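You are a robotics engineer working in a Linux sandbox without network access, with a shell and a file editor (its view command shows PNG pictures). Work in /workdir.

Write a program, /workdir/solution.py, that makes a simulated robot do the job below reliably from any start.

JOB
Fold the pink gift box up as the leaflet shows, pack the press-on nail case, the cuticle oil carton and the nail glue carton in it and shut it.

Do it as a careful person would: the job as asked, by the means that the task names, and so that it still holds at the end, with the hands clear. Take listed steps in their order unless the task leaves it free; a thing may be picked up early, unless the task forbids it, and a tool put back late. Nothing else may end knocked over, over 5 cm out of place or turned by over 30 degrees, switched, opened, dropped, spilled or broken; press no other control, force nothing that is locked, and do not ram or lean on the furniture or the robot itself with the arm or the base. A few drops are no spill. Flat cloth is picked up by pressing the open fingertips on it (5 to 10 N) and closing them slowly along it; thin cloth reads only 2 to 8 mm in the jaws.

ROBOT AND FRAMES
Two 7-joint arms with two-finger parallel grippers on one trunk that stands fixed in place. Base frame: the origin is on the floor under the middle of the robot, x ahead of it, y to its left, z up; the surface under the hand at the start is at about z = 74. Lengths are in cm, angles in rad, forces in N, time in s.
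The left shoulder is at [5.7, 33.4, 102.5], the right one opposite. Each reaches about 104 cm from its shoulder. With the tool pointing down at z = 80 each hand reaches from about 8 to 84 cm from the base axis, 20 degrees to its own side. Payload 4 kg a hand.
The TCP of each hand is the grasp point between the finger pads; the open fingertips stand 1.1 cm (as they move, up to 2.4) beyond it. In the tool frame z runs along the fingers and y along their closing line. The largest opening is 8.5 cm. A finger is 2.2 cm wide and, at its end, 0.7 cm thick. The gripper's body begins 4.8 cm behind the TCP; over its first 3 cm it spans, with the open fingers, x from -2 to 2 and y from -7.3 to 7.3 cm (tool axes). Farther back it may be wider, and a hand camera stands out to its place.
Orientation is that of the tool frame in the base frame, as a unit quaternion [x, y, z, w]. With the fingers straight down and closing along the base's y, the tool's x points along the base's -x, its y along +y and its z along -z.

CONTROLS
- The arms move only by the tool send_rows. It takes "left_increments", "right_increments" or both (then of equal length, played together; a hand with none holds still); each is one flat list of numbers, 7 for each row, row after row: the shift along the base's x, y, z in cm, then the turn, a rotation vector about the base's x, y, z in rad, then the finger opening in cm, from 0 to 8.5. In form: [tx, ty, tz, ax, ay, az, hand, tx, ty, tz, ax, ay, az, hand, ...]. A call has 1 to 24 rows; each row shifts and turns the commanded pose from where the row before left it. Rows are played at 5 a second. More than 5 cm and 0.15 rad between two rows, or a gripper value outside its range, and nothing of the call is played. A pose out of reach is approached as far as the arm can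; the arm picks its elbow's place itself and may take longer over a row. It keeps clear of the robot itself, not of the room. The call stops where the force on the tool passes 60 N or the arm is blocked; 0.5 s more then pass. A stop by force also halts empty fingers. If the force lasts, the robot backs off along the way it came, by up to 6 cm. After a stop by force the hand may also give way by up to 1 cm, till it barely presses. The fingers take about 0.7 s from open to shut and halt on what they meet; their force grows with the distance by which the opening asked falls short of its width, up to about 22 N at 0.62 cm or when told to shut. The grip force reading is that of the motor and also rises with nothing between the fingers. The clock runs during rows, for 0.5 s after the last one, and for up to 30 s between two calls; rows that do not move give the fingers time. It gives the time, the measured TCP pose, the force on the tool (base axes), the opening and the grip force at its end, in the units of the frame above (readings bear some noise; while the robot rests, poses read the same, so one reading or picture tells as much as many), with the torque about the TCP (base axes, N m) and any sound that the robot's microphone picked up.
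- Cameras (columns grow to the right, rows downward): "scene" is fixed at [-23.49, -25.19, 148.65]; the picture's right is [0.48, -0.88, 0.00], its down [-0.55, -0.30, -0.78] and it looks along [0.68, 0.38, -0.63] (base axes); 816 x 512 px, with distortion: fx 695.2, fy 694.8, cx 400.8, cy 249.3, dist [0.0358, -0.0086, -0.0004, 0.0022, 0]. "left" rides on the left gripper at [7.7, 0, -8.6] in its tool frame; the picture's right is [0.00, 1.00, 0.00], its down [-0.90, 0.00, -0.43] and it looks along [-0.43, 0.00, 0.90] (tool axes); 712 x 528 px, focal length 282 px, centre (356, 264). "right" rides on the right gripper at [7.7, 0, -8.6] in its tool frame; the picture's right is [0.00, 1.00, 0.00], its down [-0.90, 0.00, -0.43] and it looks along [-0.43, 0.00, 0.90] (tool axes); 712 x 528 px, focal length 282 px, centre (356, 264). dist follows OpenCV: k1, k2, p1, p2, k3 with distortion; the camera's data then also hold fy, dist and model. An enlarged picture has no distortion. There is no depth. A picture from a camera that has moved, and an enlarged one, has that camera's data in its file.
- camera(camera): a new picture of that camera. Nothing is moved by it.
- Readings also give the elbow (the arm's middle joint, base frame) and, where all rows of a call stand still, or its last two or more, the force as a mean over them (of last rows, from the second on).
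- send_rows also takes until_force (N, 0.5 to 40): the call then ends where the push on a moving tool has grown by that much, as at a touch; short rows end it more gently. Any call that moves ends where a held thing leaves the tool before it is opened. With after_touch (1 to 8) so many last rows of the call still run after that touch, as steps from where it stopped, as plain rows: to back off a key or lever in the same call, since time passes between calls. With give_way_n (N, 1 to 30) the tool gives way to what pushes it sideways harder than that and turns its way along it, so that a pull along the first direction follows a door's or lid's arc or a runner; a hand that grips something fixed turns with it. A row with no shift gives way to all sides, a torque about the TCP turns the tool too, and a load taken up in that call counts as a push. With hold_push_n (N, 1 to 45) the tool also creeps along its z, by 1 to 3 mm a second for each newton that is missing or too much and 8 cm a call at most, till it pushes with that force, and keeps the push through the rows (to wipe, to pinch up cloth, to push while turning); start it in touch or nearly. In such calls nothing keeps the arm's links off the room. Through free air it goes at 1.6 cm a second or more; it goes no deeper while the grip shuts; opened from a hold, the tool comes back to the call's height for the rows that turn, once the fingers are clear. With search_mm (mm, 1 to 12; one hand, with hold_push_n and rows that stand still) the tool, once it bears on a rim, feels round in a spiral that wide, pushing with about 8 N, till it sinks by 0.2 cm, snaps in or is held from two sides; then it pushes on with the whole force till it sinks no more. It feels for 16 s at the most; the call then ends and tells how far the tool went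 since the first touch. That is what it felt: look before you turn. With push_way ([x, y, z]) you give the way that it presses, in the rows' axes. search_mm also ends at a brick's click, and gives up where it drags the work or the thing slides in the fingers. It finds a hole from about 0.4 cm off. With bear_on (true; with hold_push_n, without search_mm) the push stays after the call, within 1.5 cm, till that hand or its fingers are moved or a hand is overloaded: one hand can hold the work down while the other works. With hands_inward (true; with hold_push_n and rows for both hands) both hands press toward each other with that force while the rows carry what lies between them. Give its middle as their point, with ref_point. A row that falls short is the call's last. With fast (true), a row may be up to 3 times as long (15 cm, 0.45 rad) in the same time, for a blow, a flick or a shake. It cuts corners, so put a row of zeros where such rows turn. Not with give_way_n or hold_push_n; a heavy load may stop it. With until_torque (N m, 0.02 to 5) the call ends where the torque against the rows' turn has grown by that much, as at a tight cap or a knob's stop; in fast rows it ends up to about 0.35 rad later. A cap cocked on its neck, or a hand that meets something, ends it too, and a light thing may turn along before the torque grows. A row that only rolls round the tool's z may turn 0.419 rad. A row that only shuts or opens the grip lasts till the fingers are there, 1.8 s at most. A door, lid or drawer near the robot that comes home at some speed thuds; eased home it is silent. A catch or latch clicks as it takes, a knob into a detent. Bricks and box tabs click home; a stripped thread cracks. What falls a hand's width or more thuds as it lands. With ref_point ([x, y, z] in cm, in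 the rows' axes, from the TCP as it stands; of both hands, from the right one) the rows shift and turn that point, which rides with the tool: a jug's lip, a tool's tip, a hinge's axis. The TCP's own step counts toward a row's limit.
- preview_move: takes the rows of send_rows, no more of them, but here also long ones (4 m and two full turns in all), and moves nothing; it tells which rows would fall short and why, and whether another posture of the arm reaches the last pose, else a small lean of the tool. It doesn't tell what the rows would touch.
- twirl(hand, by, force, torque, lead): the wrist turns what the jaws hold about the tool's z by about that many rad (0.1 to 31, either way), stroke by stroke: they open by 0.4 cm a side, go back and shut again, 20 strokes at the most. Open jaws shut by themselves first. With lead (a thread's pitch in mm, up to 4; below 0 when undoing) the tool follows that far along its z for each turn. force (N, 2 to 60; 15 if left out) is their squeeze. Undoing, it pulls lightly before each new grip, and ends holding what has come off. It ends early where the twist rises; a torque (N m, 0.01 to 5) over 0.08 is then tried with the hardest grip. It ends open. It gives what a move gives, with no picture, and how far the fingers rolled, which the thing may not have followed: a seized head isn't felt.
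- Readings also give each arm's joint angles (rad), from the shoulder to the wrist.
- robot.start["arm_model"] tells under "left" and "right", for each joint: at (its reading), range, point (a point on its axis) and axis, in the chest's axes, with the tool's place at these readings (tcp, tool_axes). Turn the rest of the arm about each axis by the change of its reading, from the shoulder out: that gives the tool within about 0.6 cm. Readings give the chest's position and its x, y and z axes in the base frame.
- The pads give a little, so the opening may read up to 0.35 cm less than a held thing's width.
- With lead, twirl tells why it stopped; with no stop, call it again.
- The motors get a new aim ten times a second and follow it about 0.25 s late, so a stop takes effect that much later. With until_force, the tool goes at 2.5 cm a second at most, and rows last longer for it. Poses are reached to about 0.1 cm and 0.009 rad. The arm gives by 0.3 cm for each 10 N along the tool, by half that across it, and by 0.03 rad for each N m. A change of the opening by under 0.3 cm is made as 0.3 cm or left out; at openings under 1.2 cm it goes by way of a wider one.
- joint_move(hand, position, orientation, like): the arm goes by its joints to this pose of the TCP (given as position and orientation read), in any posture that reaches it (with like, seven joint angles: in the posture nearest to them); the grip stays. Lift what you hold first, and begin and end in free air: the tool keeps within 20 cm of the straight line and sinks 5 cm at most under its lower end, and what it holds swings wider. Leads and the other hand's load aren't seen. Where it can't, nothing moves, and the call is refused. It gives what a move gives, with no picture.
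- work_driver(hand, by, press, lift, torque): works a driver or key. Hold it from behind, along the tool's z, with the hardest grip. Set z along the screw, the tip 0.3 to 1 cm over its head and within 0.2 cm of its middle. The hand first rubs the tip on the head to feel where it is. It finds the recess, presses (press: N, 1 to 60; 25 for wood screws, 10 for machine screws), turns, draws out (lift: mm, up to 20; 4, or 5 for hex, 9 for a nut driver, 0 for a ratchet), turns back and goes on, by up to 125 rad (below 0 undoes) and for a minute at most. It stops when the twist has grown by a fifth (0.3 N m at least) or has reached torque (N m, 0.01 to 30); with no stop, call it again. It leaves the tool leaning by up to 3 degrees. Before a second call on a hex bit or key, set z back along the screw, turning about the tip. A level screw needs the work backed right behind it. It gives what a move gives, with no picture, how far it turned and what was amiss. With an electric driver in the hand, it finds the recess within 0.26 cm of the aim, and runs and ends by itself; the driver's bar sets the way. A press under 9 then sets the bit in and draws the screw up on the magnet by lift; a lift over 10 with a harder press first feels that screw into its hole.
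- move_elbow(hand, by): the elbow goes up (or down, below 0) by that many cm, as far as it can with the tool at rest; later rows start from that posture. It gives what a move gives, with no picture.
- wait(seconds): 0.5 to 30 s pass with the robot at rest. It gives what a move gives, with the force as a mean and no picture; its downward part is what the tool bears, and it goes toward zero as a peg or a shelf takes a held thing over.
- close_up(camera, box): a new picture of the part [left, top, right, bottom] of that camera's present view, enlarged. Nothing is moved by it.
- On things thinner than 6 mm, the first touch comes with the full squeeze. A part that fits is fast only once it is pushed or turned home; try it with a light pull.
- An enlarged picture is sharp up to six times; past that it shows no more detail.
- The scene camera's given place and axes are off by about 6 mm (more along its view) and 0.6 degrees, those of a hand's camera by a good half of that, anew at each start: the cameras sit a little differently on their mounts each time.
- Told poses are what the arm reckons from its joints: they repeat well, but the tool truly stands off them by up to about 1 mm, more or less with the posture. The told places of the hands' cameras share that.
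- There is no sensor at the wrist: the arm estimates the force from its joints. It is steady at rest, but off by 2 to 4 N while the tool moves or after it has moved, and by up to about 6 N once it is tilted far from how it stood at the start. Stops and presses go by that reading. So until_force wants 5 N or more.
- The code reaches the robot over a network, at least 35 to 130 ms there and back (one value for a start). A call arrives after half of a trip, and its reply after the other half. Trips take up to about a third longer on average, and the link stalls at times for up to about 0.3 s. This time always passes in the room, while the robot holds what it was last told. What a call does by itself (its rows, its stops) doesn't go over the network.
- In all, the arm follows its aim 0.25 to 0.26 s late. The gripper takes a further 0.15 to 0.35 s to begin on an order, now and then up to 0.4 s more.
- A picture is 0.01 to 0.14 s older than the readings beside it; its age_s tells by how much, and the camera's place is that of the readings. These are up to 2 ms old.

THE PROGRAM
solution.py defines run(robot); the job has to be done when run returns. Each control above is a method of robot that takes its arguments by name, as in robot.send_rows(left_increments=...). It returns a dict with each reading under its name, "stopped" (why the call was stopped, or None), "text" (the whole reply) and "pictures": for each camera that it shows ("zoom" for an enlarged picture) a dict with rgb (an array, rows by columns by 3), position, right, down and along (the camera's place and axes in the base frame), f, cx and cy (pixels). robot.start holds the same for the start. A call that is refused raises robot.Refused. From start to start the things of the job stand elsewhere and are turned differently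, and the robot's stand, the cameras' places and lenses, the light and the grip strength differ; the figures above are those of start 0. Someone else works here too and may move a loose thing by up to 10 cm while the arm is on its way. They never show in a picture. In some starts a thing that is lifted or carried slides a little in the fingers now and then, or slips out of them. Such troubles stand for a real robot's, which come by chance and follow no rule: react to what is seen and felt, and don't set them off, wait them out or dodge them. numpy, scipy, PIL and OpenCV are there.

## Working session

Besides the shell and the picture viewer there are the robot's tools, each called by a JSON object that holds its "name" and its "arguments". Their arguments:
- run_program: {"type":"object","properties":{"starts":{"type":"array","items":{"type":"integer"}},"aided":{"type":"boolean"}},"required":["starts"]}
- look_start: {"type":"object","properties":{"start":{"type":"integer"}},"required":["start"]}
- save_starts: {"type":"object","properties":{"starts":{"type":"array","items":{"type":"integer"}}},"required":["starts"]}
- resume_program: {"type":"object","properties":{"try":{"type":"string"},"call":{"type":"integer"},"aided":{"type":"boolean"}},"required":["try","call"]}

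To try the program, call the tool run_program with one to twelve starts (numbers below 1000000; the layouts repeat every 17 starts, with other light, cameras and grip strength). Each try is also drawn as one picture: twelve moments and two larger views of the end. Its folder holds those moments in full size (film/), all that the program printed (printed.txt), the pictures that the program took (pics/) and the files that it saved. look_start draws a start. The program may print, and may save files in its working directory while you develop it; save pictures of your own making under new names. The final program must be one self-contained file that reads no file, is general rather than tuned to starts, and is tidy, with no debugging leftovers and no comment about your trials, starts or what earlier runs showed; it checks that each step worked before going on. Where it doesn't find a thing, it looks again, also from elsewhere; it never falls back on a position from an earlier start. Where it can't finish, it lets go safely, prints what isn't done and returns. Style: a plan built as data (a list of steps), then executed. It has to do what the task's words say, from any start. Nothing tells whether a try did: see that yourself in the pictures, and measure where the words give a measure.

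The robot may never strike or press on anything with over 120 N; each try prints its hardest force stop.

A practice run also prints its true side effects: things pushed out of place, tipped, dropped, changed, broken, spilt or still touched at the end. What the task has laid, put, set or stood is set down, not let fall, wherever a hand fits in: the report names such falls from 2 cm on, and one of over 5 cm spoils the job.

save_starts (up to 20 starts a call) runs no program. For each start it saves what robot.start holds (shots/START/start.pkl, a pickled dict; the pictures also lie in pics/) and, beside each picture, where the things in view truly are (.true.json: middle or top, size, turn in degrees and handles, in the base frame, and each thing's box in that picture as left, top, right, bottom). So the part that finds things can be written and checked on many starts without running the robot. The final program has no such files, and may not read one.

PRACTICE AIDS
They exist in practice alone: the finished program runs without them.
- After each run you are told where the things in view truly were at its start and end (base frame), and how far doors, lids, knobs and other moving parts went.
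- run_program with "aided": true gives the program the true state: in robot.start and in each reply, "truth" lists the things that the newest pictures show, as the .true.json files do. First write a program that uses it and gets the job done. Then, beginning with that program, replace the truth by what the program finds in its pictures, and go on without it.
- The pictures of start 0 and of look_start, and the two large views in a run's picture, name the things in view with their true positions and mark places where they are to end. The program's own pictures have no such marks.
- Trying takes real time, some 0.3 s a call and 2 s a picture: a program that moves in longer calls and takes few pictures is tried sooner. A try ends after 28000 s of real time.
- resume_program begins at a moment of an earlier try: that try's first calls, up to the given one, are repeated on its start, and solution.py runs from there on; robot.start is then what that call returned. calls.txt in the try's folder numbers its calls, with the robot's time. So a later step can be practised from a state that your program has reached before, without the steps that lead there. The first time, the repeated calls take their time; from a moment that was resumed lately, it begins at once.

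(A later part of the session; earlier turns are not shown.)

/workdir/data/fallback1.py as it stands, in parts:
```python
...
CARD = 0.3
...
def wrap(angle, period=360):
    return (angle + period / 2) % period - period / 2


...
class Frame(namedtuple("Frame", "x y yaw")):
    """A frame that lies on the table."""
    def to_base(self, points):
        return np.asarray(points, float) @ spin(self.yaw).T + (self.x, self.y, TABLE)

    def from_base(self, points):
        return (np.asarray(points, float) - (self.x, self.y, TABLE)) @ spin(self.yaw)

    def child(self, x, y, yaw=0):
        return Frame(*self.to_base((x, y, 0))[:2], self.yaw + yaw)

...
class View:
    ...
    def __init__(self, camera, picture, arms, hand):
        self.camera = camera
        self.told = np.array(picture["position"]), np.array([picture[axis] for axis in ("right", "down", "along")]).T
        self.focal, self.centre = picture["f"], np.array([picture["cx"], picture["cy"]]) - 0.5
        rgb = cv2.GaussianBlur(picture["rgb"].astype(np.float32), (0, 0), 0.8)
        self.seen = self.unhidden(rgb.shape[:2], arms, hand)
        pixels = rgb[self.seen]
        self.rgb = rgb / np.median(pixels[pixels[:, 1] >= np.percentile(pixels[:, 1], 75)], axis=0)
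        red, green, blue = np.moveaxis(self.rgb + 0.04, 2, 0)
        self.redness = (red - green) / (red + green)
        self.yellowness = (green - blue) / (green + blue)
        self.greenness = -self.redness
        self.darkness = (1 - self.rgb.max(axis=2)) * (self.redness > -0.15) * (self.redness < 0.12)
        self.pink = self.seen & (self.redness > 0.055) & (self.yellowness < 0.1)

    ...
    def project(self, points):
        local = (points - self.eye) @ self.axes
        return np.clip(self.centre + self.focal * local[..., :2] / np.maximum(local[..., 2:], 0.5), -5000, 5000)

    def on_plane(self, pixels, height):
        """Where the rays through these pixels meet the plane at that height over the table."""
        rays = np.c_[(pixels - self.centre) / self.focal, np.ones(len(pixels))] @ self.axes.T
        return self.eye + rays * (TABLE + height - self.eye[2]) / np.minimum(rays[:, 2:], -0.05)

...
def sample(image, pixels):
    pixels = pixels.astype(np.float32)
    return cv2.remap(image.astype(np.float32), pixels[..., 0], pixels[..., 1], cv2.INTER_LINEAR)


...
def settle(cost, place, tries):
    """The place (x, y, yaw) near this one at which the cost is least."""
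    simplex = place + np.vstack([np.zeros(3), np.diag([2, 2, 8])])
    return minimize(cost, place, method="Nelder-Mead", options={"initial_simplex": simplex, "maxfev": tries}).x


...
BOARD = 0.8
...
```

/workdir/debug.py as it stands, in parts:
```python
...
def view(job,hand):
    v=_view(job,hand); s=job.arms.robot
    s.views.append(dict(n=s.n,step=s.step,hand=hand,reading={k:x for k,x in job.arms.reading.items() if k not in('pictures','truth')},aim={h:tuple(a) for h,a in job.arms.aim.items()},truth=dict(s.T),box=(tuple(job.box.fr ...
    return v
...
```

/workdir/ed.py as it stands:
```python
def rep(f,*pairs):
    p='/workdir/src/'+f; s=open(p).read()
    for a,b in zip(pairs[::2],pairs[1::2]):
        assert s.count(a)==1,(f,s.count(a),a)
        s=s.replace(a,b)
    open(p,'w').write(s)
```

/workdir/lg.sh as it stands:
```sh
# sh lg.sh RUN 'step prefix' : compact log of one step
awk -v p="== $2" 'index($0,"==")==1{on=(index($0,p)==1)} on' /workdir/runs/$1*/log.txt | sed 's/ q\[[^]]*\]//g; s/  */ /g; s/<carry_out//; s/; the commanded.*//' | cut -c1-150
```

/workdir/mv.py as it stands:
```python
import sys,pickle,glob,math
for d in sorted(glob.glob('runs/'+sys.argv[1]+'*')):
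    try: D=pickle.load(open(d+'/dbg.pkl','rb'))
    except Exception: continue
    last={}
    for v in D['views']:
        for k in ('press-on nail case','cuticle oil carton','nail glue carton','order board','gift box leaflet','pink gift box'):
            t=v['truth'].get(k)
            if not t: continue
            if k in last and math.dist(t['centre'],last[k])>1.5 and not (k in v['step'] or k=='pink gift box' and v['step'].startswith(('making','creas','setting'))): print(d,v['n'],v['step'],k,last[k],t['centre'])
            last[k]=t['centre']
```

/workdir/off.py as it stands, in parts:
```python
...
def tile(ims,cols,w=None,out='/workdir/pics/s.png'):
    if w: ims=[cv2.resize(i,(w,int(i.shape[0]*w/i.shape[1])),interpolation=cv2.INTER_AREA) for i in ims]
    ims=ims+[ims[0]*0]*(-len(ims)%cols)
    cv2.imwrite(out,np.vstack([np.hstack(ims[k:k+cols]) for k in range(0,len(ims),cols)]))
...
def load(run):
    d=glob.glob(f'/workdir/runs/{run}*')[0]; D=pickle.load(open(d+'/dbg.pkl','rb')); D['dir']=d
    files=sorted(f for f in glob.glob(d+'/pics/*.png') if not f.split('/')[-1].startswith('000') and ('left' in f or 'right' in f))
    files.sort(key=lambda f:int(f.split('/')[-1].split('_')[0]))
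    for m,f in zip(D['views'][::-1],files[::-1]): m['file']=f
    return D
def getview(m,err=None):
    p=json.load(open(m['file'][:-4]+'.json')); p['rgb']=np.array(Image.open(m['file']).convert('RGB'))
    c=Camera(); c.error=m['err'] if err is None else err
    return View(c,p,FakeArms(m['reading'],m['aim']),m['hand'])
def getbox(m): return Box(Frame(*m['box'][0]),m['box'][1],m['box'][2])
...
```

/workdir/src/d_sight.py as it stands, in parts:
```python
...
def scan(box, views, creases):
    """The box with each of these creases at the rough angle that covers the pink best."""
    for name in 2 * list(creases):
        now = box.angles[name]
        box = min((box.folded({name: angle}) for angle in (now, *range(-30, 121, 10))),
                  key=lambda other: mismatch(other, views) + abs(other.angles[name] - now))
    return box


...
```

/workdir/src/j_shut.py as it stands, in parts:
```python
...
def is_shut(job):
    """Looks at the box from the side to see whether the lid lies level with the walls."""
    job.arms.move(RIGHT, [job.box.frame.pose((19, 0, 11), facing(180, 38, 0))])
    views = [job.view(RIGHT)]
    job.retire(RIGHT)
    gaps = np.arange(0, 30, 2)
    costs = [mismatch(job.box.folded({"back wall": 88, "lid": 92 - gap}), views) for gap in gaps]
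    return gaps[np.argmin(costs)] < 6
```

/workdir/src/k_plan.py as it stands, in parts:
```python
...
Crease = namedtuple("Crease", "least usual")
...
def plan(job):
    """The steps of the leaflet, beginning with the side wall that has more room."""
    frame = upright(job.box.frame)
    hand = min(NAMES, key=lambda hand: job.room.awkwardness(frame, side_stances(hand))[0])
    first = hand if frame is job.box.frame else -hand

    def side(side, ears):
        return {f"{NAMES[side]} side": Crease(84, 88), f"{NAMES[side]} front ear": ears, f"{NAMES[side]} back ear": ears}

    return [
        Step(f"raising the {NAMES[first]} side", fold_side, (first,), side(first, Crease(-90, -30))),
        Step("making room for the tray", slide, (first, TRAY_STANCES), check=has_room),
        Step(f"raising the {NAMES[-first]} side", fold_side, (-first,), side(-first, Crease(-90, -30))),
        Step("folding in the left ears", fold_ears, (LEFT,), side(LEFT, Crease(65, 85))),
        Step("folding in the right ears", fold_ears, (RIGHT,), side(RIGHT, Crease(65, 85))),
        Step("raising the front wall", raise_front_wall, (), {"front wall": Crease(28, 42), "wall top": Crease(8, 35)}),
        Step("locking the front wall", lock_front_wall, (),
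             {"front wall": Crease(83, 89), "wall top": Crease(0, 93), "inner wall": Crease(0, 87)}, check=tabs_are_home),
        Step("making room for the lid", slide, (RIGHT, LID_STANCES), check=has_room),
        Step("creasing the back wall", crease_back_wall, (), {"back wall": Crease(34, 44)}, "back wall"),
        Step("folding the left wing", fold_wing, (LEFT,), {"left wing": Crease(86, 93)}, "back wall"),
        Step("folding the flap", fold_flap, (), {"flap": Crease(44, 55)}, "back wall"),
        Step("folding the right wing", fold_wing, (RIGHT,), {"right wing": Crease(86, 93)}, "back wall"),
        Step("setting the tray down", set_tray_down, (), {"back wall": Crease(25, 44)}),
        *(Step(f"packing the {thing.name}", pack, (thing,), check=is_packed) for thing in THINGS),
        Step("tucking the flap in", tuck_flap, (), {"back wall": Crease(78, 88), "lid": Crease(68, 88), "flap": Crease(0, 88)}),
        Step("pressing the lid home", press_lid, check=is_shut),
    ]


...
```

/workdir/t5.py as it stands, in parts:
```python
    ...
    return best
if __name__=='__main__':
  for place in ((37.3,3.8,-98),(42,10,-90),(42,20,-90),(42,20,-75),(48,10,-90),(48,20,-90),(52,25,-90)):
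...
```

{"name": "resume_program", "arguments": {"try": "074_start71425", "call": 499, "aided": true}}

```text
start 71425: the program ran to its end; ended at 1148 s after 40 calls; force stops 0; side effects: none; picture: runs/080_start71425/film.png
truly, at the start (base frame, cm): pink gift box middle [52.8, 23.2, 74.1], turned -105.0 degrees; press-on nail case middle [45.3, -18.6, 75.6], turned 117.0 degrees; pink gift box inside top [53.0, 23.1, 74.3], turned -105.0 degrees; cuticle oil carton middle [41.7, -11.4, 75.8], turned 27.0 degrees; nail glue carton middle [38.7, -5.3, 75.6], turned 27.0 degrees; order board middle [42.1, -12.1, 74.4], turned 27.0 degrees; pink gift box front wall middle [44.8, 25.3, 74.1], turned to -0.0 degrees (shut 90.0, open 0.0); pink gift box wall top middle [42.4, 26.0, 74.1], turned to -0.0 degrees (shut 90.0, open 0.0); pink gift box left front ear middle [47.3, 35.3, 74.1], turned to -0.0 degrees (shut 90.0, open 0.0); pink gift box inner wall middle [40.0, 26.6, 74.1], turned to -0.0 degrees (shut 90.0, open 0.0); pink gift box left side middle [55.5, 33.1, 74.1], turned to 0.0 degrees (shut 90.0, open 0.0); pink gift box right back ear middle [58.1, 11.1, 74.1], turned to 0.0 degrees (shut 90.0, open 0.0); pink gift box right front ear middle [41.9, 15.4, 74.1], turned to -0.0 degrees (shut 90.0, open 0.0); pink gift box right side middle [50.1, 13.2, 74.1], turned to 0.0 degrees (shut 90.0, open 0.0); pink gift box right lid wing middle [66.2, 9.9, 74.1], turned to 0.0 degrees (shut 90.0, open 0.0); pink gift box left back ear middle [63.5, 30.9, 74.1], turned to 0.0 degrees (shut 90.0, open 0.0)
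truly, at the end (base frame, cm): pink gift box middle [44.8, 16.1, 74.1], turned -83.0 degrees; pink gift box inside top [45.0, 16.1, 74.3], turned -83.0 degrees; pink gift box right lid wing middle [46.3, 8.6, 76.5], turned to 92.4 degrees (shut 90.0, open 0.0); pink gift box right side middle [45.8, 8.0, 76.3], turned to 89.8 degrees (shut 90.0, open 0.0); pink gift box left lid wing middle [44.5, 23.7, 76.5], turned to 92.5 degrees (shut 90.0, open 0.0); pink gift box left side middle [43.9, 24.2, 76.3], turned to 89.8 degrees (shut 90.0, open 0.0); pink gift box wall top middle [39.0, 15.4, 78.4], turned to 91.7 degrees (shut 90.0, open 0.0); pink gift box lid middle [45.5, 16.2, 78.1], turned to 96.0 degrees (shut 90.0, open 0.0); pink gift box inner wall middle [39.4, 15.5, 76.3], turned to 87.4 degrees (shut 90.0, open 0.0); pink gift box front wall middle [38.7, 15.4, 76.3], turned to 89.3 degrees (shut 90.0, open 0.0); pink gift box lid flap middle [39.8, 15.5, 76.1], turned to 83.4 degrees (shut 90.0, open 0.0); pink gift box back wall middle [51.0, 16.8, 76.3], turned to 87.3 degrees (shut 90.0, open 0.0); order board middle [42.1, -12.1, 74.4], turned 27.0 degrees; gift box leaflet middle [70.6, 58.8, 87.3], turned -84.0 degrees
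truly, parts that move: pink gift box front wall turns from 90 (shut) to 0 (open) degrees: -0 at the start, -0 to 90.6 on the way, 89.3 at the end; pink gift box wall top turns from 90 (shut) to 0 (open) degrees: -0 at the start, -0 to 91.9 on the way, 91.7 at the end; pink gift box left front ear turns from 90 (shut) to 0 (open) degrees: -0 at the start, -0 to 89.5 on the way, 89.5 at the end; pink gift box inner wall turns from 90 (shut) to 0 (open) degrees: -0 at the start, -0 to 87.4 on the way, 87.4 at the end; pink gift box left side turns from 90 (shut) to 0 (open) degrees: 0 at the start, 0 to 89.8 on the way, 89.8 at the end; pink gift box right back ear turns from 90 (shut) to 0 (open) degrees: 0 at the start, 0 to 90.1 on the way, 89.4 at the end; pink gift box right front ear turns from 90 (shut) to 0 (open) degrees: -0 at the start, -0 to -0 on the way, -0 at the end; pink gift box right side turns from 90 (shut) to 0 (open) degrees: 0 at the start, 0 to 89.8 on the way, 89.8 at the end
 bw91 lid62 flap59 Lw93 Rw93 [0.  0.2] 1 l[5.5 5.1] F[-1. 10.] r[-6.3  4.3] F[ 0. 24.]
 bw88 lid72 flap96 Lw93 Rw93 [0.  0.2] 1 l[5.9 4.9] F[ 2. 19.] r[-5.9  5.8] F[-2.  4.]
 bw87 lid77 flap94 Lw93 Rw93 [0.  0.2] 1 l[5.9 4.9] F[ 2. 20.] r[-6.   4.8] F[2. 3.]
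 bw87 lid93 flap86 Lw92 Rw92 [0.  0.2] 1 l[0.6 5.1] F[-1.  4.] r[-5.9  4.5] F[-3. 20.]
 bw87 lid96 flap83 Lw92 Rw92 [0.  0.3] 1 l[1.2 7.2] F[-1.  0.] r[-9.2  9.6] F[1. 0.]
tucking the flap in: not done yet
#528 tucking the flap in: Ls=90/89 Rs=90/84 Lfe=90/83 Rfe~84 Lbe=89/87 Rbe=89/87 fw=89/89 wt=92/94 iw=87/87 bw=87/85 lid=96/116 flap=83/-35 Lw=92/93 Rw=92/94 err[0.7  0.16]0 @45,17,-83 g((2.8), 518) F(26, 506)
Giving up: tucking the flap in did not work.
Not done: tucking the flap in, pressing the lid home
calls 534 t 1148 real 44
```

```bash
cd /workdir; python - <<'E'
from ed import rep
rep('k_plan.py','"flap": Crease(0, 88)','"flap": Crease(-90, 88)')
rep('d_sight.py','range(-30, 121, 10)','range(-30, 101, 10)')
rep('j_shut.py','"lid": 92 - gap})','"lid": 92 - gap, "flap": 88})')
E
python mv.py 074; for r in 074_start20454 074_start61326; do cat runs/$r/printed.txt | head -20; done; cat off.py vw.py; ls runs/074_start20454 runs/074_start20454/pics | head -30
```

```text
packing the press-on nail case: the fingers do not get round the press-on nail case
packing the press-on nail case: not done yet
packing the press-on nail case: the press-on nail case has moved
packing the press-on nail case: not done yet
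packing the press-on nail case: the press-on nail case has moved
packing the press-on nail case: not done yet
packing the press-on nail case: the press-on nail case has moved
packing the press-on nail case: not done yet
packing the press-on nail case: the press-on nail case has moved
packing the press-on nail case: not done yet
Giving up: packing the press-on nail case did not work.
Not done: packing the press-on nail case, packing the cuticle oil carton, packing the nail glue carton, shutting the lid
calls 364 t 819 real 500
packing the press-on nail case: the fingers do not get round the press-on nail case
packing the press-on nail case: not done yet
packing the press-on nail case: the fingers do not get round the press-on nail case
packing the press-on nail case: not done yet
packing the press-on nail case: the fingers do not get round the press-on nail case
packing the press-on nail case: not done yet
packing the press-on nail case: the fingers do not get round the press-on nail case
packing the press-on nail case: not done yet
packing the press-on nail case: the fingers do not get round the press-on nail case
packing the press-on nail case: not done yet
Giving up: packing the press-on nail case did not work.
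Not done: packing the press-on nail case, packing the cuticle oil carton, packing the nail glue carton, shutting the lid
calls 386 t 861 real 494
import pickle,time,glob,os,sys
for f in sorted(glob.glob('/workdir/src/*.py')): exec(compile(open(f).read(),f,'exec'))
np.set_printoptions(precision=2,suppress=True,linewidth=170)
class FakeRobot:
    def __init__(s,r): s.start=r
def mkview(cams,h,r):
    A=Arms(FakeRobot(r)); return View(cams[h],r['pictures'][NAMES[h]],A,h)
def draw(v,shape=None):
    im=np.clip(v.rgb*190,0,255).astype(np.uint8)[...,::-1].copy(); im[~v.seen]//=2
    if shape is not None:
        for o in v.outlines(shape): cv2.polylines(im,[np.int32(o*16)],True,(0,160,0),1,cv2.LINE_AA,4)
    return im
def tile(ims,cols,w=None,out='/workdir/pics/s.png'):
    if w: ims=[cv2.resize(i,(w,int(i.shape[0]*w/i.shape[1])),interpolation=cv2.INTER_AREA) for i in ims]
    ims=ims+[ims[0]*0]*(-len(ims)%cols)
    cv2.imwrite(out,np.vstack([np.hstack(ims[k:k+cols]) for k in range(0,len(ims),cols)]))
import json
from PIL import Image
class FakeArms(Arms):
    def __init__(s,reading,aim): s.reading=reading; s.aim={h:Pose(*a) for h,a in aim.items()}
def load(run):
    d=glob.glob(f'/workdir/runs/{run}*')[0]; D=pickle.load(open(d+'/dbg.pkl','rb')); D['dir']=d
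    files=sorted(f for f in glob.glob(d+'/pics/*.png') if not f.split('/')[-1].startswith('000') and ('left' in f or 'right' in f))
    files.sort(key=lambda f:int(f.split('/')[-1].split('_')[0]))
    for m,f in zip(D['views'][::-1],files[::-1]): m['file']=f
    return D
def getview(m,err=None):
    p=json.load(open(m['file'][:-4]+'.json')); p['rgb']=np.array(Image.open(m['file']).convert('RGB'))
    c=Camera(); c.error=m['err'] if err is None else err
    return View(c,p,FakeArms(m['reading'],m['aim']),m['hand'])
def getbox(m): return Box(Frame(*m['box'][0]),m['box'][1],m['box'][2])
TN={'flap':'lid flap','left wing':'left lid wing','right wing':'right lid wing'}
def truebox(m):
    T=m['truth']; A={k:T['pink gift box '+TN.get(k,k)]['now'] for k in PANELS if 'pink gift box '+TN.get(k,k) in T}; b=T['pink gift box']
    if b['tilt']<20: return Box(Frame(*b['centre'][:2],b['yaw']),A,'floor')
    c=np.array(T['pink gift box back wall']['pivot'])-spin(b['yaw'])@[0,6.15,0]
    return Box(Frame(*c[:2],b['yaw']),A,'back wall')
from off import *
# python vw.py cols width run:step-regex:by-regex:slice ...
cols,w=int(sys.argv[1]),int(sys.argv[2]); ims=[]
for a in sys.argv[3:]:
    run,step,by,sl=a.split(':',3); D=load(run)
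    V=[m for m in D['views'] if re.search(step,m['step']) and re.search(by,m['by'])]
    for m in eval('V['+sl+']'):
        v=getview(m); im=draw(v,getbox(m) if os.environ.get('BOX') else None)
        if os.environ.get('CROP'): x0,y0,x1,y1=map(int,os.environ['CROP'].split(',')); im=im[y0:y1,x0:x1].copy()
        cv2.putText(im,f"{run[-6:]} {m['n']} {m['by']}",(5,18),0,0.55,(0,0,255),1); ims.append(im)
tile(ims,cols,w)
runs/074_start20454:
calls.txt
dbg.pkl
film
film.png
log.txt
pics
printed.txt
solution.py

runs/074_start20454/pics:
000_left.json
000_left.png
000_right.json
000_right.png
000_scene.json
000_scene.png
005_left.json
005_left.png
006_right.json
006_right.png
011_left.json
011_left.png
012_right.json
012_right.png
017_left.json
017_left.png
018_right.json
018_right.png
026_left.json
```

```bash
cd /workdir; python vw.py 3 560 '074_start20454:pack:find|pick:0:3' '074_start61326:pack:find|pick:0:3'
```

```text
(no output)
```

View /workdir/pics/s.png

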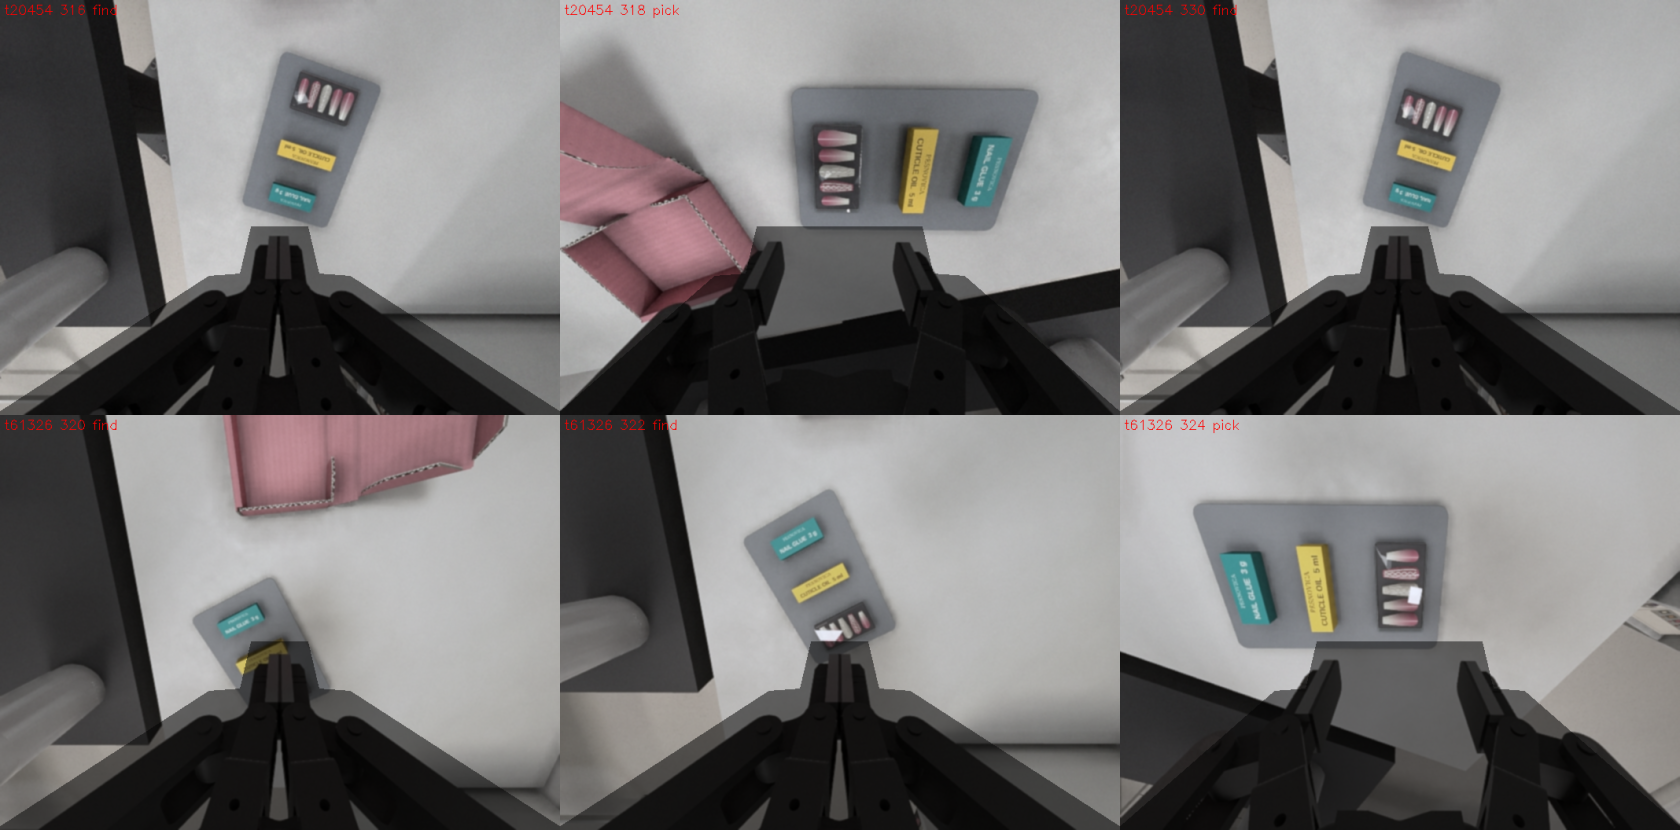

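```bash
cd /workdir; python vw.py 3 560 '074_start20454:pack:pick:1:4' '074_start61326:pack:pick:1:4'; sh lg.sh 074_start61326 'packing the press' | head -24
```

```text
== packing the press-on nail case
319 station<find<pick<pack r[20.14 -1.96 24.05] F[-1. 0. -1.] w0.0/22.9 gap9.0 
321 station<find<pick<pack r[32.07 -3.08 24.04] F[ 0. -0. -1.] w0.0/23.7 gap9.0 
323 swing<pick<pack r[37.51 -3.73 13.35] F[-1. 0. -1.] w6.36/0.1 gap9.0 
325 pick<pack r[37.11 -2.31 5.82] F[-0. -0. -2.] w6.36/0.0 gap9.0 
326 feel<pick<pack r[37.09 -2.34 2.47] F[-1. 1. 1.] w6.36/0.3 gap9.0 stopped in row 11 (right hand): the force on the tool changed by as much as was a
327 shift<rise<retire r[37.06 -2.31 10.07] F[-2. 1. -1.] w6.36/0.1 gap9.0 
328 retire<withdraw r[14.41 4.21 21.85] F[-1. 0. -2.] w0.0/23.6 gap9.0 
329 station<retire<withdraw r[13.69 4.33 21.96] F[-0. -2. 0.] w0.0/23.5 gap9.0 
330 shift<rise<retire l[-12.5 11.16 22.01] F[ 2. -0. 2.] w0.0/23.5 gap9.0 
331 retire<withdraw l[-13.12 6.86 22.01] F[0. 1. 1.] w0.0/23.3 gap9.0 
332 station<retire<withdraw l[-13.15 6.89 21.99] F[ 1. -1. 1.] w0.0/23.9 gap9.0 
335 station<find<pick<pack r[20.08 -1.95 24.04] F[-2. 0. -1.] w0.0/23.2 gap9.0 
337 station<find<pick<pack r[32.04 -3.12 24.03] F[-0. -0. -2.] w0.0/23.8 gap9.0 
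339 swing<pick<pack r[34.52 -5.23 13.27] F[ 1. -0. -0.] w6.31/0.1 gap9.0 
341 pick<pack r[34.26 -3.69 5.81] F[-1. -1. -1.] w6.31/0.0 gap9.0 
342 feel<pick<pack r[34.27 -3.6 2.75] F[-1. -0. 0.] w6.31/0.4 gap9.0 stopped in row 10 (right hand): the force on the tool changed by as much as was a
343 shift<rise<retire r[34.23 -3.67 10.03] F[-1. 1. -2.] w6.31/0.1 gap9.0 
344 retire<withdraw r[14.4 4.15 21.87] F[-0. -0. -2.] w0.0/21.6 gap9.0 
345 station<retire<withdraw r[13.73 4.29 21.97] F[-2. 0. -1.] w0.0/21.2 gap9.0 
348 station<find<pick<pack r[20.13 -1.95 24.04] F[-1. -1. -1.] w0.0/21.5 gap9.0 
350 station<find<pick<pack r[32.05 -3.1 23.97] F[-0. 1. -1.] w0.0/20.8 gap9.0 
352 swing<pick<pack r[34.56 -5.29 13.3 ] F[-1. 1. -1.] w6.31/0.0 gap9.0 
354 pick<pack r[34.2 -3.62 5.74] F[-1. 0. -1.] w6.31/0.1 gap9.0 
```

View /workdir/pics/s.png

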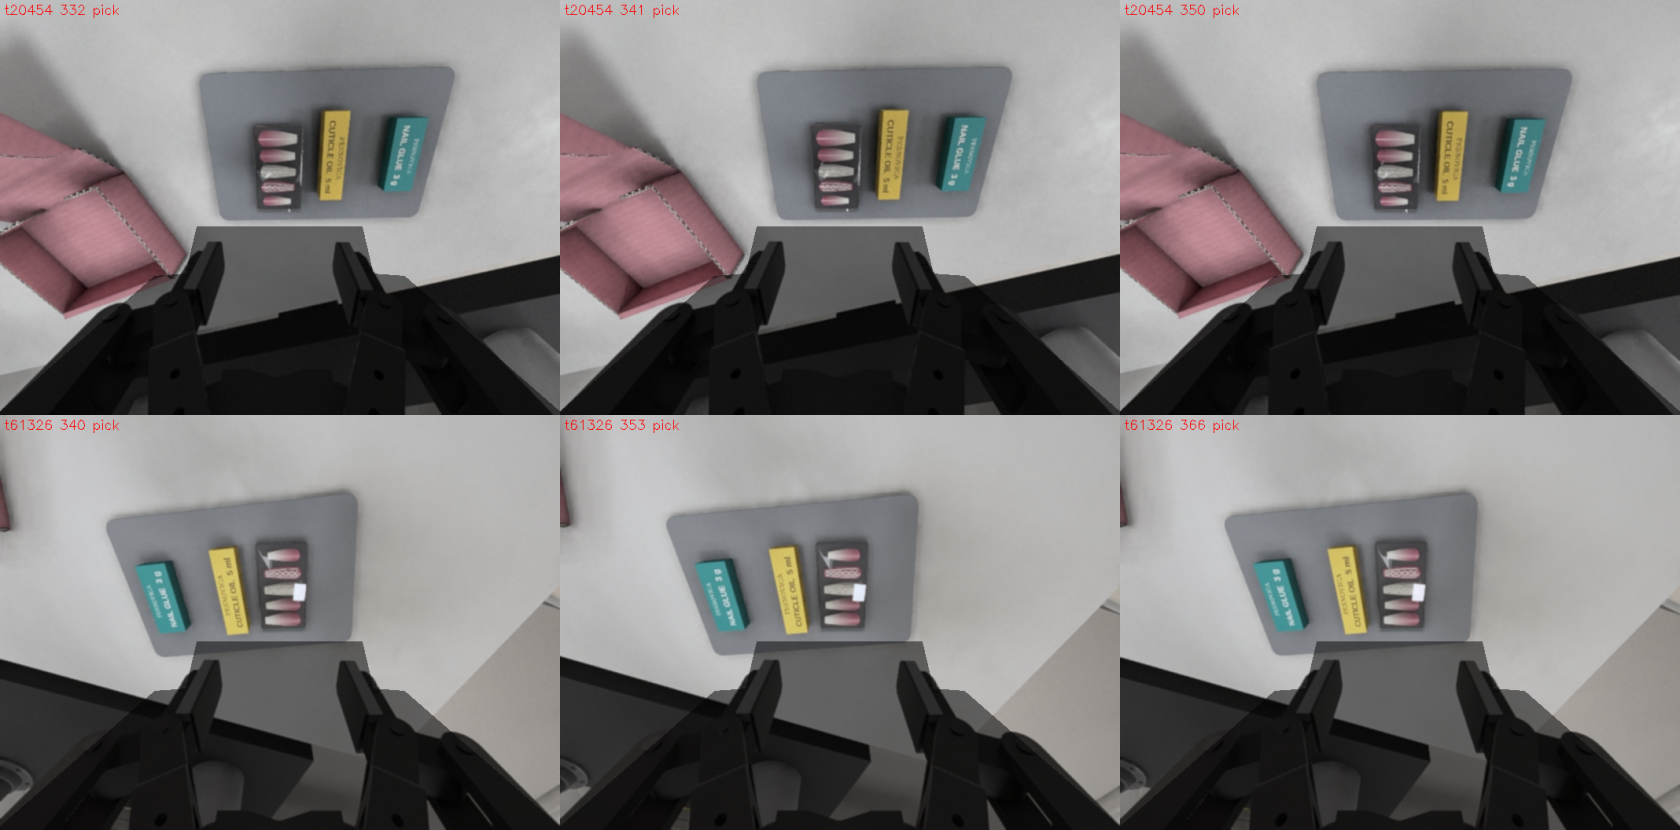

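```bash
cd /workdir; CROP=240,110,480,300 python vw.py 3 560 '074_start20454:pack:pick:1:2' '074_start61326:pack:pick:1:2' '074_start30621:pack:pick:0:1' '074_start40890:pack:pick:0:1' '074_start71425:pack:pick:0:1' '074_start91831:pack:pick:0:1'; python - <<'E'
import pickle
D=pickle.load(open('/workdir/data/items.pkl','rb')); print(type(D),len(D)); print(D[0] if len(str(D[0]))<600 else (type(D[0]), list(D[0].keys()) if isinstance(D[0],dict) else [type(x) for x in D[0]]))
E
grep -l items.pkl *.py
```

```text
<class 'list'> 82
(<class 'tuple'>, [<class 'str'>, <class 'dict'>])
q.py
t8.py
```

View /workdir/pics/s.png

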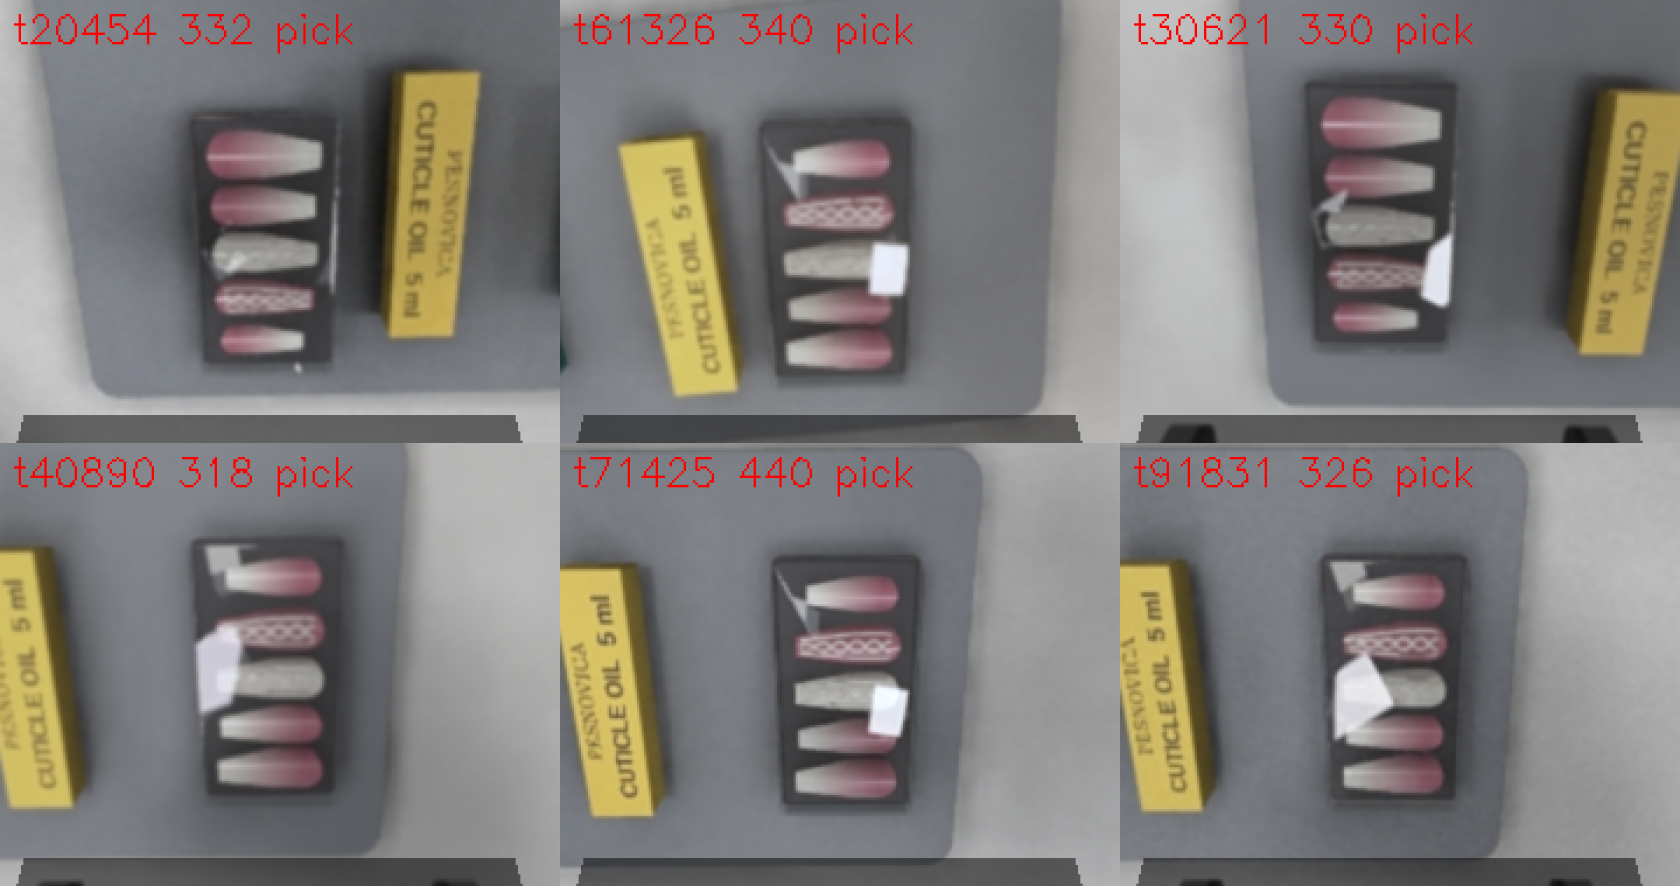

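```bash
cd /workdir; cat t8.py | head -30; cat > t10.py <<'E'
from off import *
L=[]
for d in sorted(glob.glob('runs/0[4-6]*')):
    try: D=load(d[5:])
    except Exception: continue
    for m in D['views']:
        if m['step'].startswith('pack') and m['truth'].get('press-on nail case') and 'file' in m: L.append((d[5:],m))
print(len(L),Counter((m['by'],m['step'][12:18]) for _,m in L))
pickle.dump(L,open('data/items2.pkl','wb'))
print(L[0][1]['truth']['press-on nail case'])
g=np.dstack(np.meshgrid(np.arange(-3.4,3.41,0.05),np.arange(-5.4,5.41,0.05)))
ims=[]
for h in 0.6,0.9,1.2,1.5,1.8:
    acc=[]
    for r,m in L:
        if m['by']=='pick' and 'case' in m['step']:
            v=getview(m); t=m['truth']['press-on nail case']; F=Frame(*t['centre'][:2],t['yaw']+90)
            acc.append(sample(v.darkness,v.project(F.to_base(np.dstack([g,np.full(g.shape[:2],BOARD+h)])))))
    a=np.mean(acc,0); print(h,len(acc),a.std()); im=cv2.cvtColor(np.uint8(255-a*300),cv2.COLOR_GRAY2BGR)
    im=cv2.resize(im,None,fx=2,fy=2); cv2.rectangle(im,(40,40),(40+192,40+352),(0,0,255),1); ims.append(im)
tile(ims,5)
E
python t10.py
```

```text
from off import *
L=pickle.load(open('data/items.pkl','rb'))
def cands(view, thing, bottom):
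    out=[]
    for level in thing.levels:
        mask = cv2.morphologyEx(np.uint8(view.seen & (getattr(view, thing.hue) > level)), cv2.MORPH_CLOSE, disc(2))
        for contour in cv2.findContours(mask, cv2.RETR_LIST, cv2.CHAIN_APPROX_SIMPLE)[0]:
            hull = cv2.convexHull(contour)[:, 0]
            if cv2.contourArea(hull) < 150: continue
            area, shared = cv2.intersectConvexConvex(*(np.float32(view.on_plane(hull, bottom + height)[:, :2]) for height in (0, thing.height)))
            if area > 0:
                (x, y), (across, along), yaw = cv2.minAreaRect(shared)
                misfit = abs(max(across, along) - thing.length) + abs(min(across, along) - thing.width)+2 * (1 - area / (across * along))
                if misfit<2.2 and 15 < x < 75 and abs(y) < 48:
                    m=cv2.fillConvexPoly(np.zeros(mask.shape,np.uint8),hull,1)>0
                    out.append((misfit,x,y,view.pink[m].mean(),view.rgb[m][:,1].std(),level))
    return out
T=[];F=[]
for r,m in L:
    v=getview(m); th=THINGS[0]; t=m['truth'].get(th.name)
    c=cands(v,th,0.55)
    good=[x for x in c if math.dist(x[1:3],t['centre'][:2])<2]; bad=[x for x in c if x not in good]
    if good: T.append(min(good))
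    F+= [(r,m['n'],*np.round(x,2)) for x in bad]
T=np.array(T); print(len(T)); print(T.min(0),T.max(0),np.median(T,0))
for f in F: print(*f)
254 Counter({('find', 'press-'): 40, ('recognise', 'press-'): 28, ('pick', 'press-'): 26, ('look', 'press-'): 20, ('recognise', 'cuticl'): 18, ('recognise', 'nail g'): 18, ('find', 'cuticl'): 13, ('confirm', 'press-'): 12, ('pick', 'cuticl'): 11, ('confirm', 'cuticl'): 11, ('find', 'nail g'): 11, ('pick', 'nail g'): 11, ('confirm', 'nail g'): 11, ('pack', 'press-'): 6, ('pack', 'cuticl'): 5, ('pack', 'nail g'): 5, ('look', 'cuticl'): 4, ('look', 'nail g'): 4})
{'name': 'press-on nail case', 'centre': [44.7, -20.9, 75.6], 'size': [4.8, 8.8, 1.7], 'yaw': 171.0, 'tilt': 0, 'foot_top_z': [74.8, 76.5]}
0.6 26 0.12565081
0.9 26 0.13012958
1.2 26 0.13014132
1.5 26 0.1264876
1.8 26 0.121451996
```

View /workdir/pics/s.png

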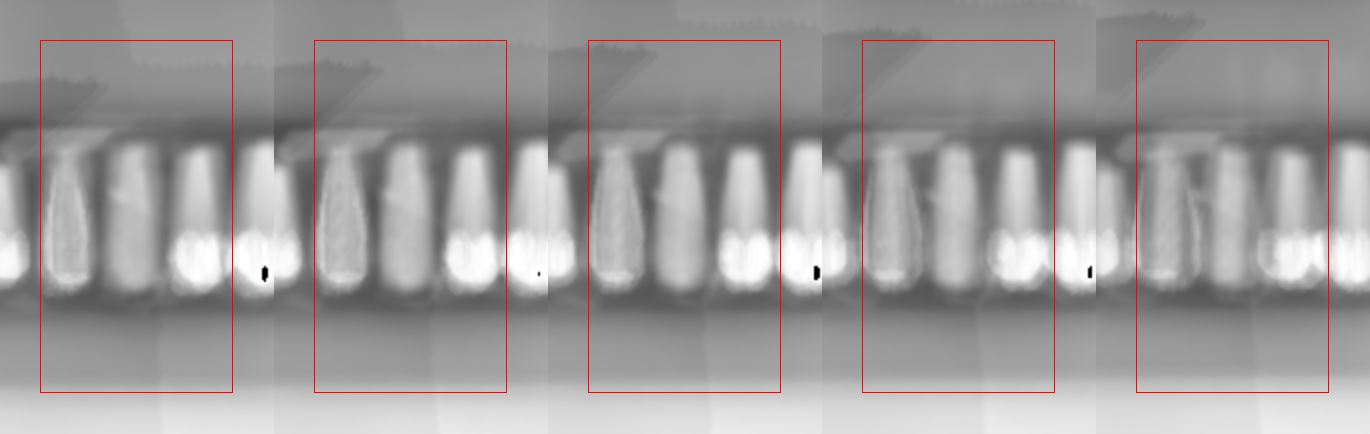

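```bash
cd /workdir; cat > t10.py <<'E'
from off import *
L=pickle.load(open('data/items2.pkl','rb'))
g=np.dstack(np.meshgrid(np.arange(-3.4,3.41,0.05),np.arange(-5.4,5.41,0.05)))
acc=[]
for r,m in L:
    if m['by']=='pick' and 'case' in m['step']:
        v=getview(m); t=m['truth']['press-on nail case']; F=Frame(*t['centre'][:2],t['yaw'])
        acc.append(sample(v.rgb.max(2),v.project(F.to_base(np.dstack([g,np.full(g.shape[:2],BOARD+1.05)])))))
a=np.median(acc,0); im=cv2.cvtColor(np.uint8(np.clip(a*250,0,255)),cv2.COLOR_GRAY2BGR)
im=cv2.resize(im,None,fx=3,fy=3); cv2.rectangle(im,(60,60),(60+288,60+528),(0,0,255),1)
cv2.imwrite('pics/s.png',im)
print(np.round(a[::2,60:76].mean(1),2)); print(np.round(a[104:112,::2].mean(0),2))
E
python t10.py
```

```text
[0.65 0.64 0.62 0.6  0.58 0.56 0.53 0.49 0.44 0.4  0.4  0.37 0.35 0.35 0.36 0.37 0.47 0.63 0.74 0.81 0.84 0.85 0.82 0.76 0.66 0.53 0.39 0.34 0.32 0.32 0.33 0.38 0.48
 0.62 0.69 0.7  0.72 0.71 0.68 0.7  0.64 0.54 0.43 0.35 0.28 0.28 0.31 0.46 0.6  0.69 0.71 0.72 0.73 0.73 0.73 0.71 0.67 0.65 0.58 0.47 0.34 0.25 0.28 0.38 0.52 0.63
 0.68 0.72 0.76 0.76 0.75 0.72 0.68 0.63 0.53 0.41 0.37 0.33 0.39 0.5  0.6  0.66 0.69 0.71 0.75 0.8  0.82 0.8  0.76 0.73 0.71 0.65 0.5  0.4  0.36 0.34 0.36 0.38 0.41
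 0.46 0.5  0.54 0.56 0.59 0.61 0.62 0.63 0.64 0.64]
[0.56 0.56 0.55 0.54 0.52 0.5  0.47 0.45 0.42 0.4  0.38 0.35 0.34 0.31 0.3  0.32 0.38 0.57 0.67 0.7  0.7  0.71 0.72 0.71 0.71 0.7  0.7  0.71 0.71 0.7  0.71 0.71 0.72
 0.72 0.73 0.73 0.74 0.73 0.73 0.74 0.74 0.73 0.73 0.73 0.73 0.73 0.73 0.74 0.74 0.73 0.71 0.59 0.38 0.32 0.32 0.31 0.32 0.38 0.39 0.4  0.42 0.44 0.45 0.46 0.47 0.48
 0.49 0.5  0.51]
```

View /workdir/pics/s.png

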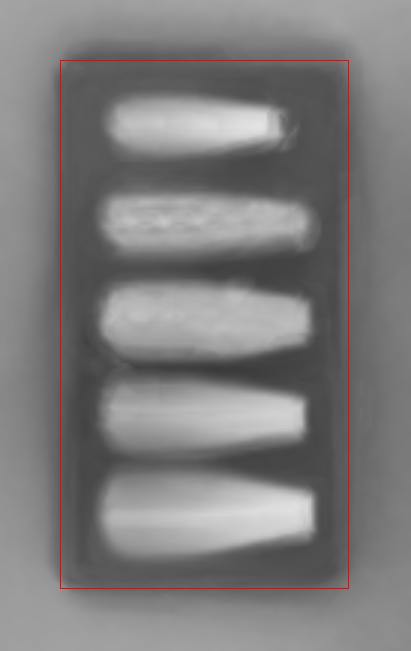

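```bash
cd /workdir; cat > t10.py <<'E'
from off import *
import multiprocessing as mp
cv2.setNumThreads(1)
old_spot=spot; OLD=THINGS
Thing = namedtuple("Thing", "name length width height slot hue marks mark")
THINGS = [
    Thing("press-on nail case", 8.8, 4.8, 1.7, -3.9, "brightness", 1.63 * np.arange(-2, 3), (3.45, 1.1)),
    Thing("cuticle oil carton", 8.4, 2.2, 2.0, 1.0, "yellowness", (0,), (2.2, 8.4)),
    Thing("nail glue carton", 7.0, 2.8, 1.7, 4.9, "greenness", (0,), (2.8, 7.0)),
]
GRAIN=0.25
def likeness(view, thing, frame, bottom, reach=0):
    def grid(extra):
        across, along = (int((size / 2 + border) / GRAIN) + extra for size in (thing.mark[0], thing.mark[1]+np.ptp(thing.marks)))
        return GRAIN * np.mgrid[-across:across + 1, -along:along + 1]
    border=0.65 if len(thing.marks)>1 else 1.2
    x, y = grid(0)
    inside = np.minimum(thing.mark[0] / 2 - np.abs(x), thing.mark[1] / 2 - np.abs(y[..., None] - thing.marks).min(axis=2))
    look = np.clip(inside / GRAIN, -1, 1)
    x, y = grid(reach)
    pixels=view.project(frame.to_base(np.dstack([x, y, np.full(x.shape, bottom + 1)])))
    image = sample(getattr(view, thing.hue) * view.seen, pixels)
    mean, square, match = (cv2.matchTemplate(a, np.float32(b / look.size), cv2.TM_CCORR) for a, b in (
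        (image, np.ones_like(look)), (image ** 2, np.ones_like(look)), (image, (look - look.mean()) / look.std())))
    return match / np.sqrt(np.abs(square - mean ** 2) + 0.06 ** 2)
def spot(view, thing, bottom, around, radius):
    reach=int(radius/GRAIN); found=[]
    for yaw in range(0,180,10):
        frame=Frame(*around[:2],yaw); _,score,_,(along,across)=cv2.minMaxLoc(likeness(view,thing,frame,bottom,reach))
        found.append((score,frame.child((across-reach)*GRAIN,(along-reach)*GRAIN)))
    def cost(place): return -likeness(view,thing,Frame(*place),bottom).item()
    p=np.array(max(found)[1])
    place=minimize(cost,p,method='Nelder-Mead',options={'initial_simplex':p+np.vstack([np.zeros(3),np.diag([.3,.3,4])]),'maxfev':80}).x
    return Frame(*place),-cost(place)
L=pickle.load(open('data/items2.pkl','rb'))
def one(a):
    r,m=a; v=getview(m); v.brightness=np.minimum(v.rgb.max(2),0.8); out=[]
    v.yellowness=np.clip(v.yellowness,0.05,0.3)-0.05; v.greenness=np.clip(v.greenness,0.03,0.28)-0.03
    for th,ot in zip(THINGS,OLD):
        t=m['truth'].get(th.name)
        if not t: continue
        inb=np.all(np.abs(getbox(m).frame.from_base(t['centre'])[:2])<8)
        T=Frame(*t['centre'][:2],t['yaw']+90*(th.width<4))
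        if m['by'] in('recognise','look'): f,s=spot(v,th,CARD,m['box'][0],8); o,ms=old_spot(v,ot,CARD); vis=inb
        elif m['by']=='find': f,s=spot(v,th,BOARD,v.on_plane(np.array([[356,150]]),0)[0],25); o,ms=old_spot(v,ot,BOARD); vis=not inb
        elif m['by']=='pick': f,s=spot(v,th,BOARD,v.on_plane(np.array([[356,200]]),0)[0],14); o,ms=old_spot(v,ot,BOARD); vis=not inb
        else: continue
        e=lambda f:(*T.from_base((*f[:2],0))[:2],wrap(f[2]-T.yaw,180)) if f else (9,9,9)
        out.append((m['by'][:4].replace('look','reco'),th.name[:4],vis,s,*e(f),ms,*e(o),r,m['n']))
    return out
if __name__=='__main__':
    t=time.time(); R=sum(mp.Pool(os.cpu_count()).map(one,L),[]); print(time.time()-t,os.cpu_count()); pickle.dump(R,open('data/r.pkl','wb'))
    for key in sorted({r[:3] for r in R}):
        A=np.array([r[3:11] for r in R if r[:3]==key]); ok=np.hypot(A[:,1],A[:,2])<1.2; ok2=(np.hypot(A[:,5],A[:,6])<1.2)&(A[:,4]<1.8)
        print(*key,len(A),'ok',ok.sum(),np.percentile(A[ok,0],[0,10,50]) if ok.any() else '','max err',np.abs(A[ok,1:4]).max(0) if ok.any() else '','false',np.sort(A[~ok,0])[-3:],'| old',ok2.sum(),np.abs(A[ok2,5:]).max(0) if ok2.any() else '')
E
python t10.py
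```

```text
62.501808404922485 2
find cuti False 11 ok 3 [0.79 0.79 0.79] max err [0.24 0.15 0.79] false [0.  0.  0.4] | old 3 [0.25 0.21 0.47]
find cuti True 53 ok 49 [0.56 0.82 0.85] max err [0.87 0.24 7.32] false [0.26 0.33 0.35] | old 46 [0.21 0.25 1.17]
find nail True 64 ok 61 [0.75 0.76 0.78] max err [0.19 0.21 1.74] false [0. 0. 0.] | old 61 [0.18 0.25 1.82]
find pres False 40 ok 2 [0.79 0.79 0.79] max err [0.15 0.34 2.19] false [0.55 0.56 0.56] | old 2 [0.05 0.35 1.36]
find pres True 24 ok 21 [0.55 0.76 0.82] max err [0.25 0.35 3.33] false [0.48 0.49 0.55] | old 21 [0.43 0.52 8.98]
pick cuti False 11 ok 0  max err  false [0.   0.   0.15] | old 1 [0.36 0.24 0.91]
pick cuti True 37 ok 37 [0.67 0.77 0.79] max err [0.32 0.67 7.69] false [] | old 36 [0.3  0.46 0.76]
pick nail True 48 ok 48 [0.63 0.64 0.72] max err [0.53 0.4  3.14] false [] | old 48 [0.25 0.48 1.25]
pick pres False 28 ok 0  max err  false [0.47 0.47 0.49] | old 3 [1.04 0.31 1.83]
pick pres True 20 ok 20 [0.72 0.72 0.79] max err [0.26 0.36 2.46] false [] | old 20 [0.25 0.85 2.9 ]
reco cuti False 48 ok 0  max err  false [0. 0. 0.] | old 0 
reco cuti True 44 ok 44 [0.78 0.79 0.8 ] max err [0.23 0.37 1.36] false [] | old 44 [0.23 0.25 0.92]
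reco nail False 70 ok 0  max err  false [0. 0. 0.] | old 8 [0.38 0.47 5.69]
reco nail True 22 ok 22 [0.77 0.77 0.79] max err [0.26 0.3  1.29] false [] | old 22 [0.26 0.23 1.45]
reco pres False 16 ok 0  max err  false [0.35 0.35 0.36] | old 0 
reco pres True 76 ok 76 [0.74 0.76 0.78] max err [0.28 0.27 3.68] false [] | old 76 [0.34 0.29 1.89]
```

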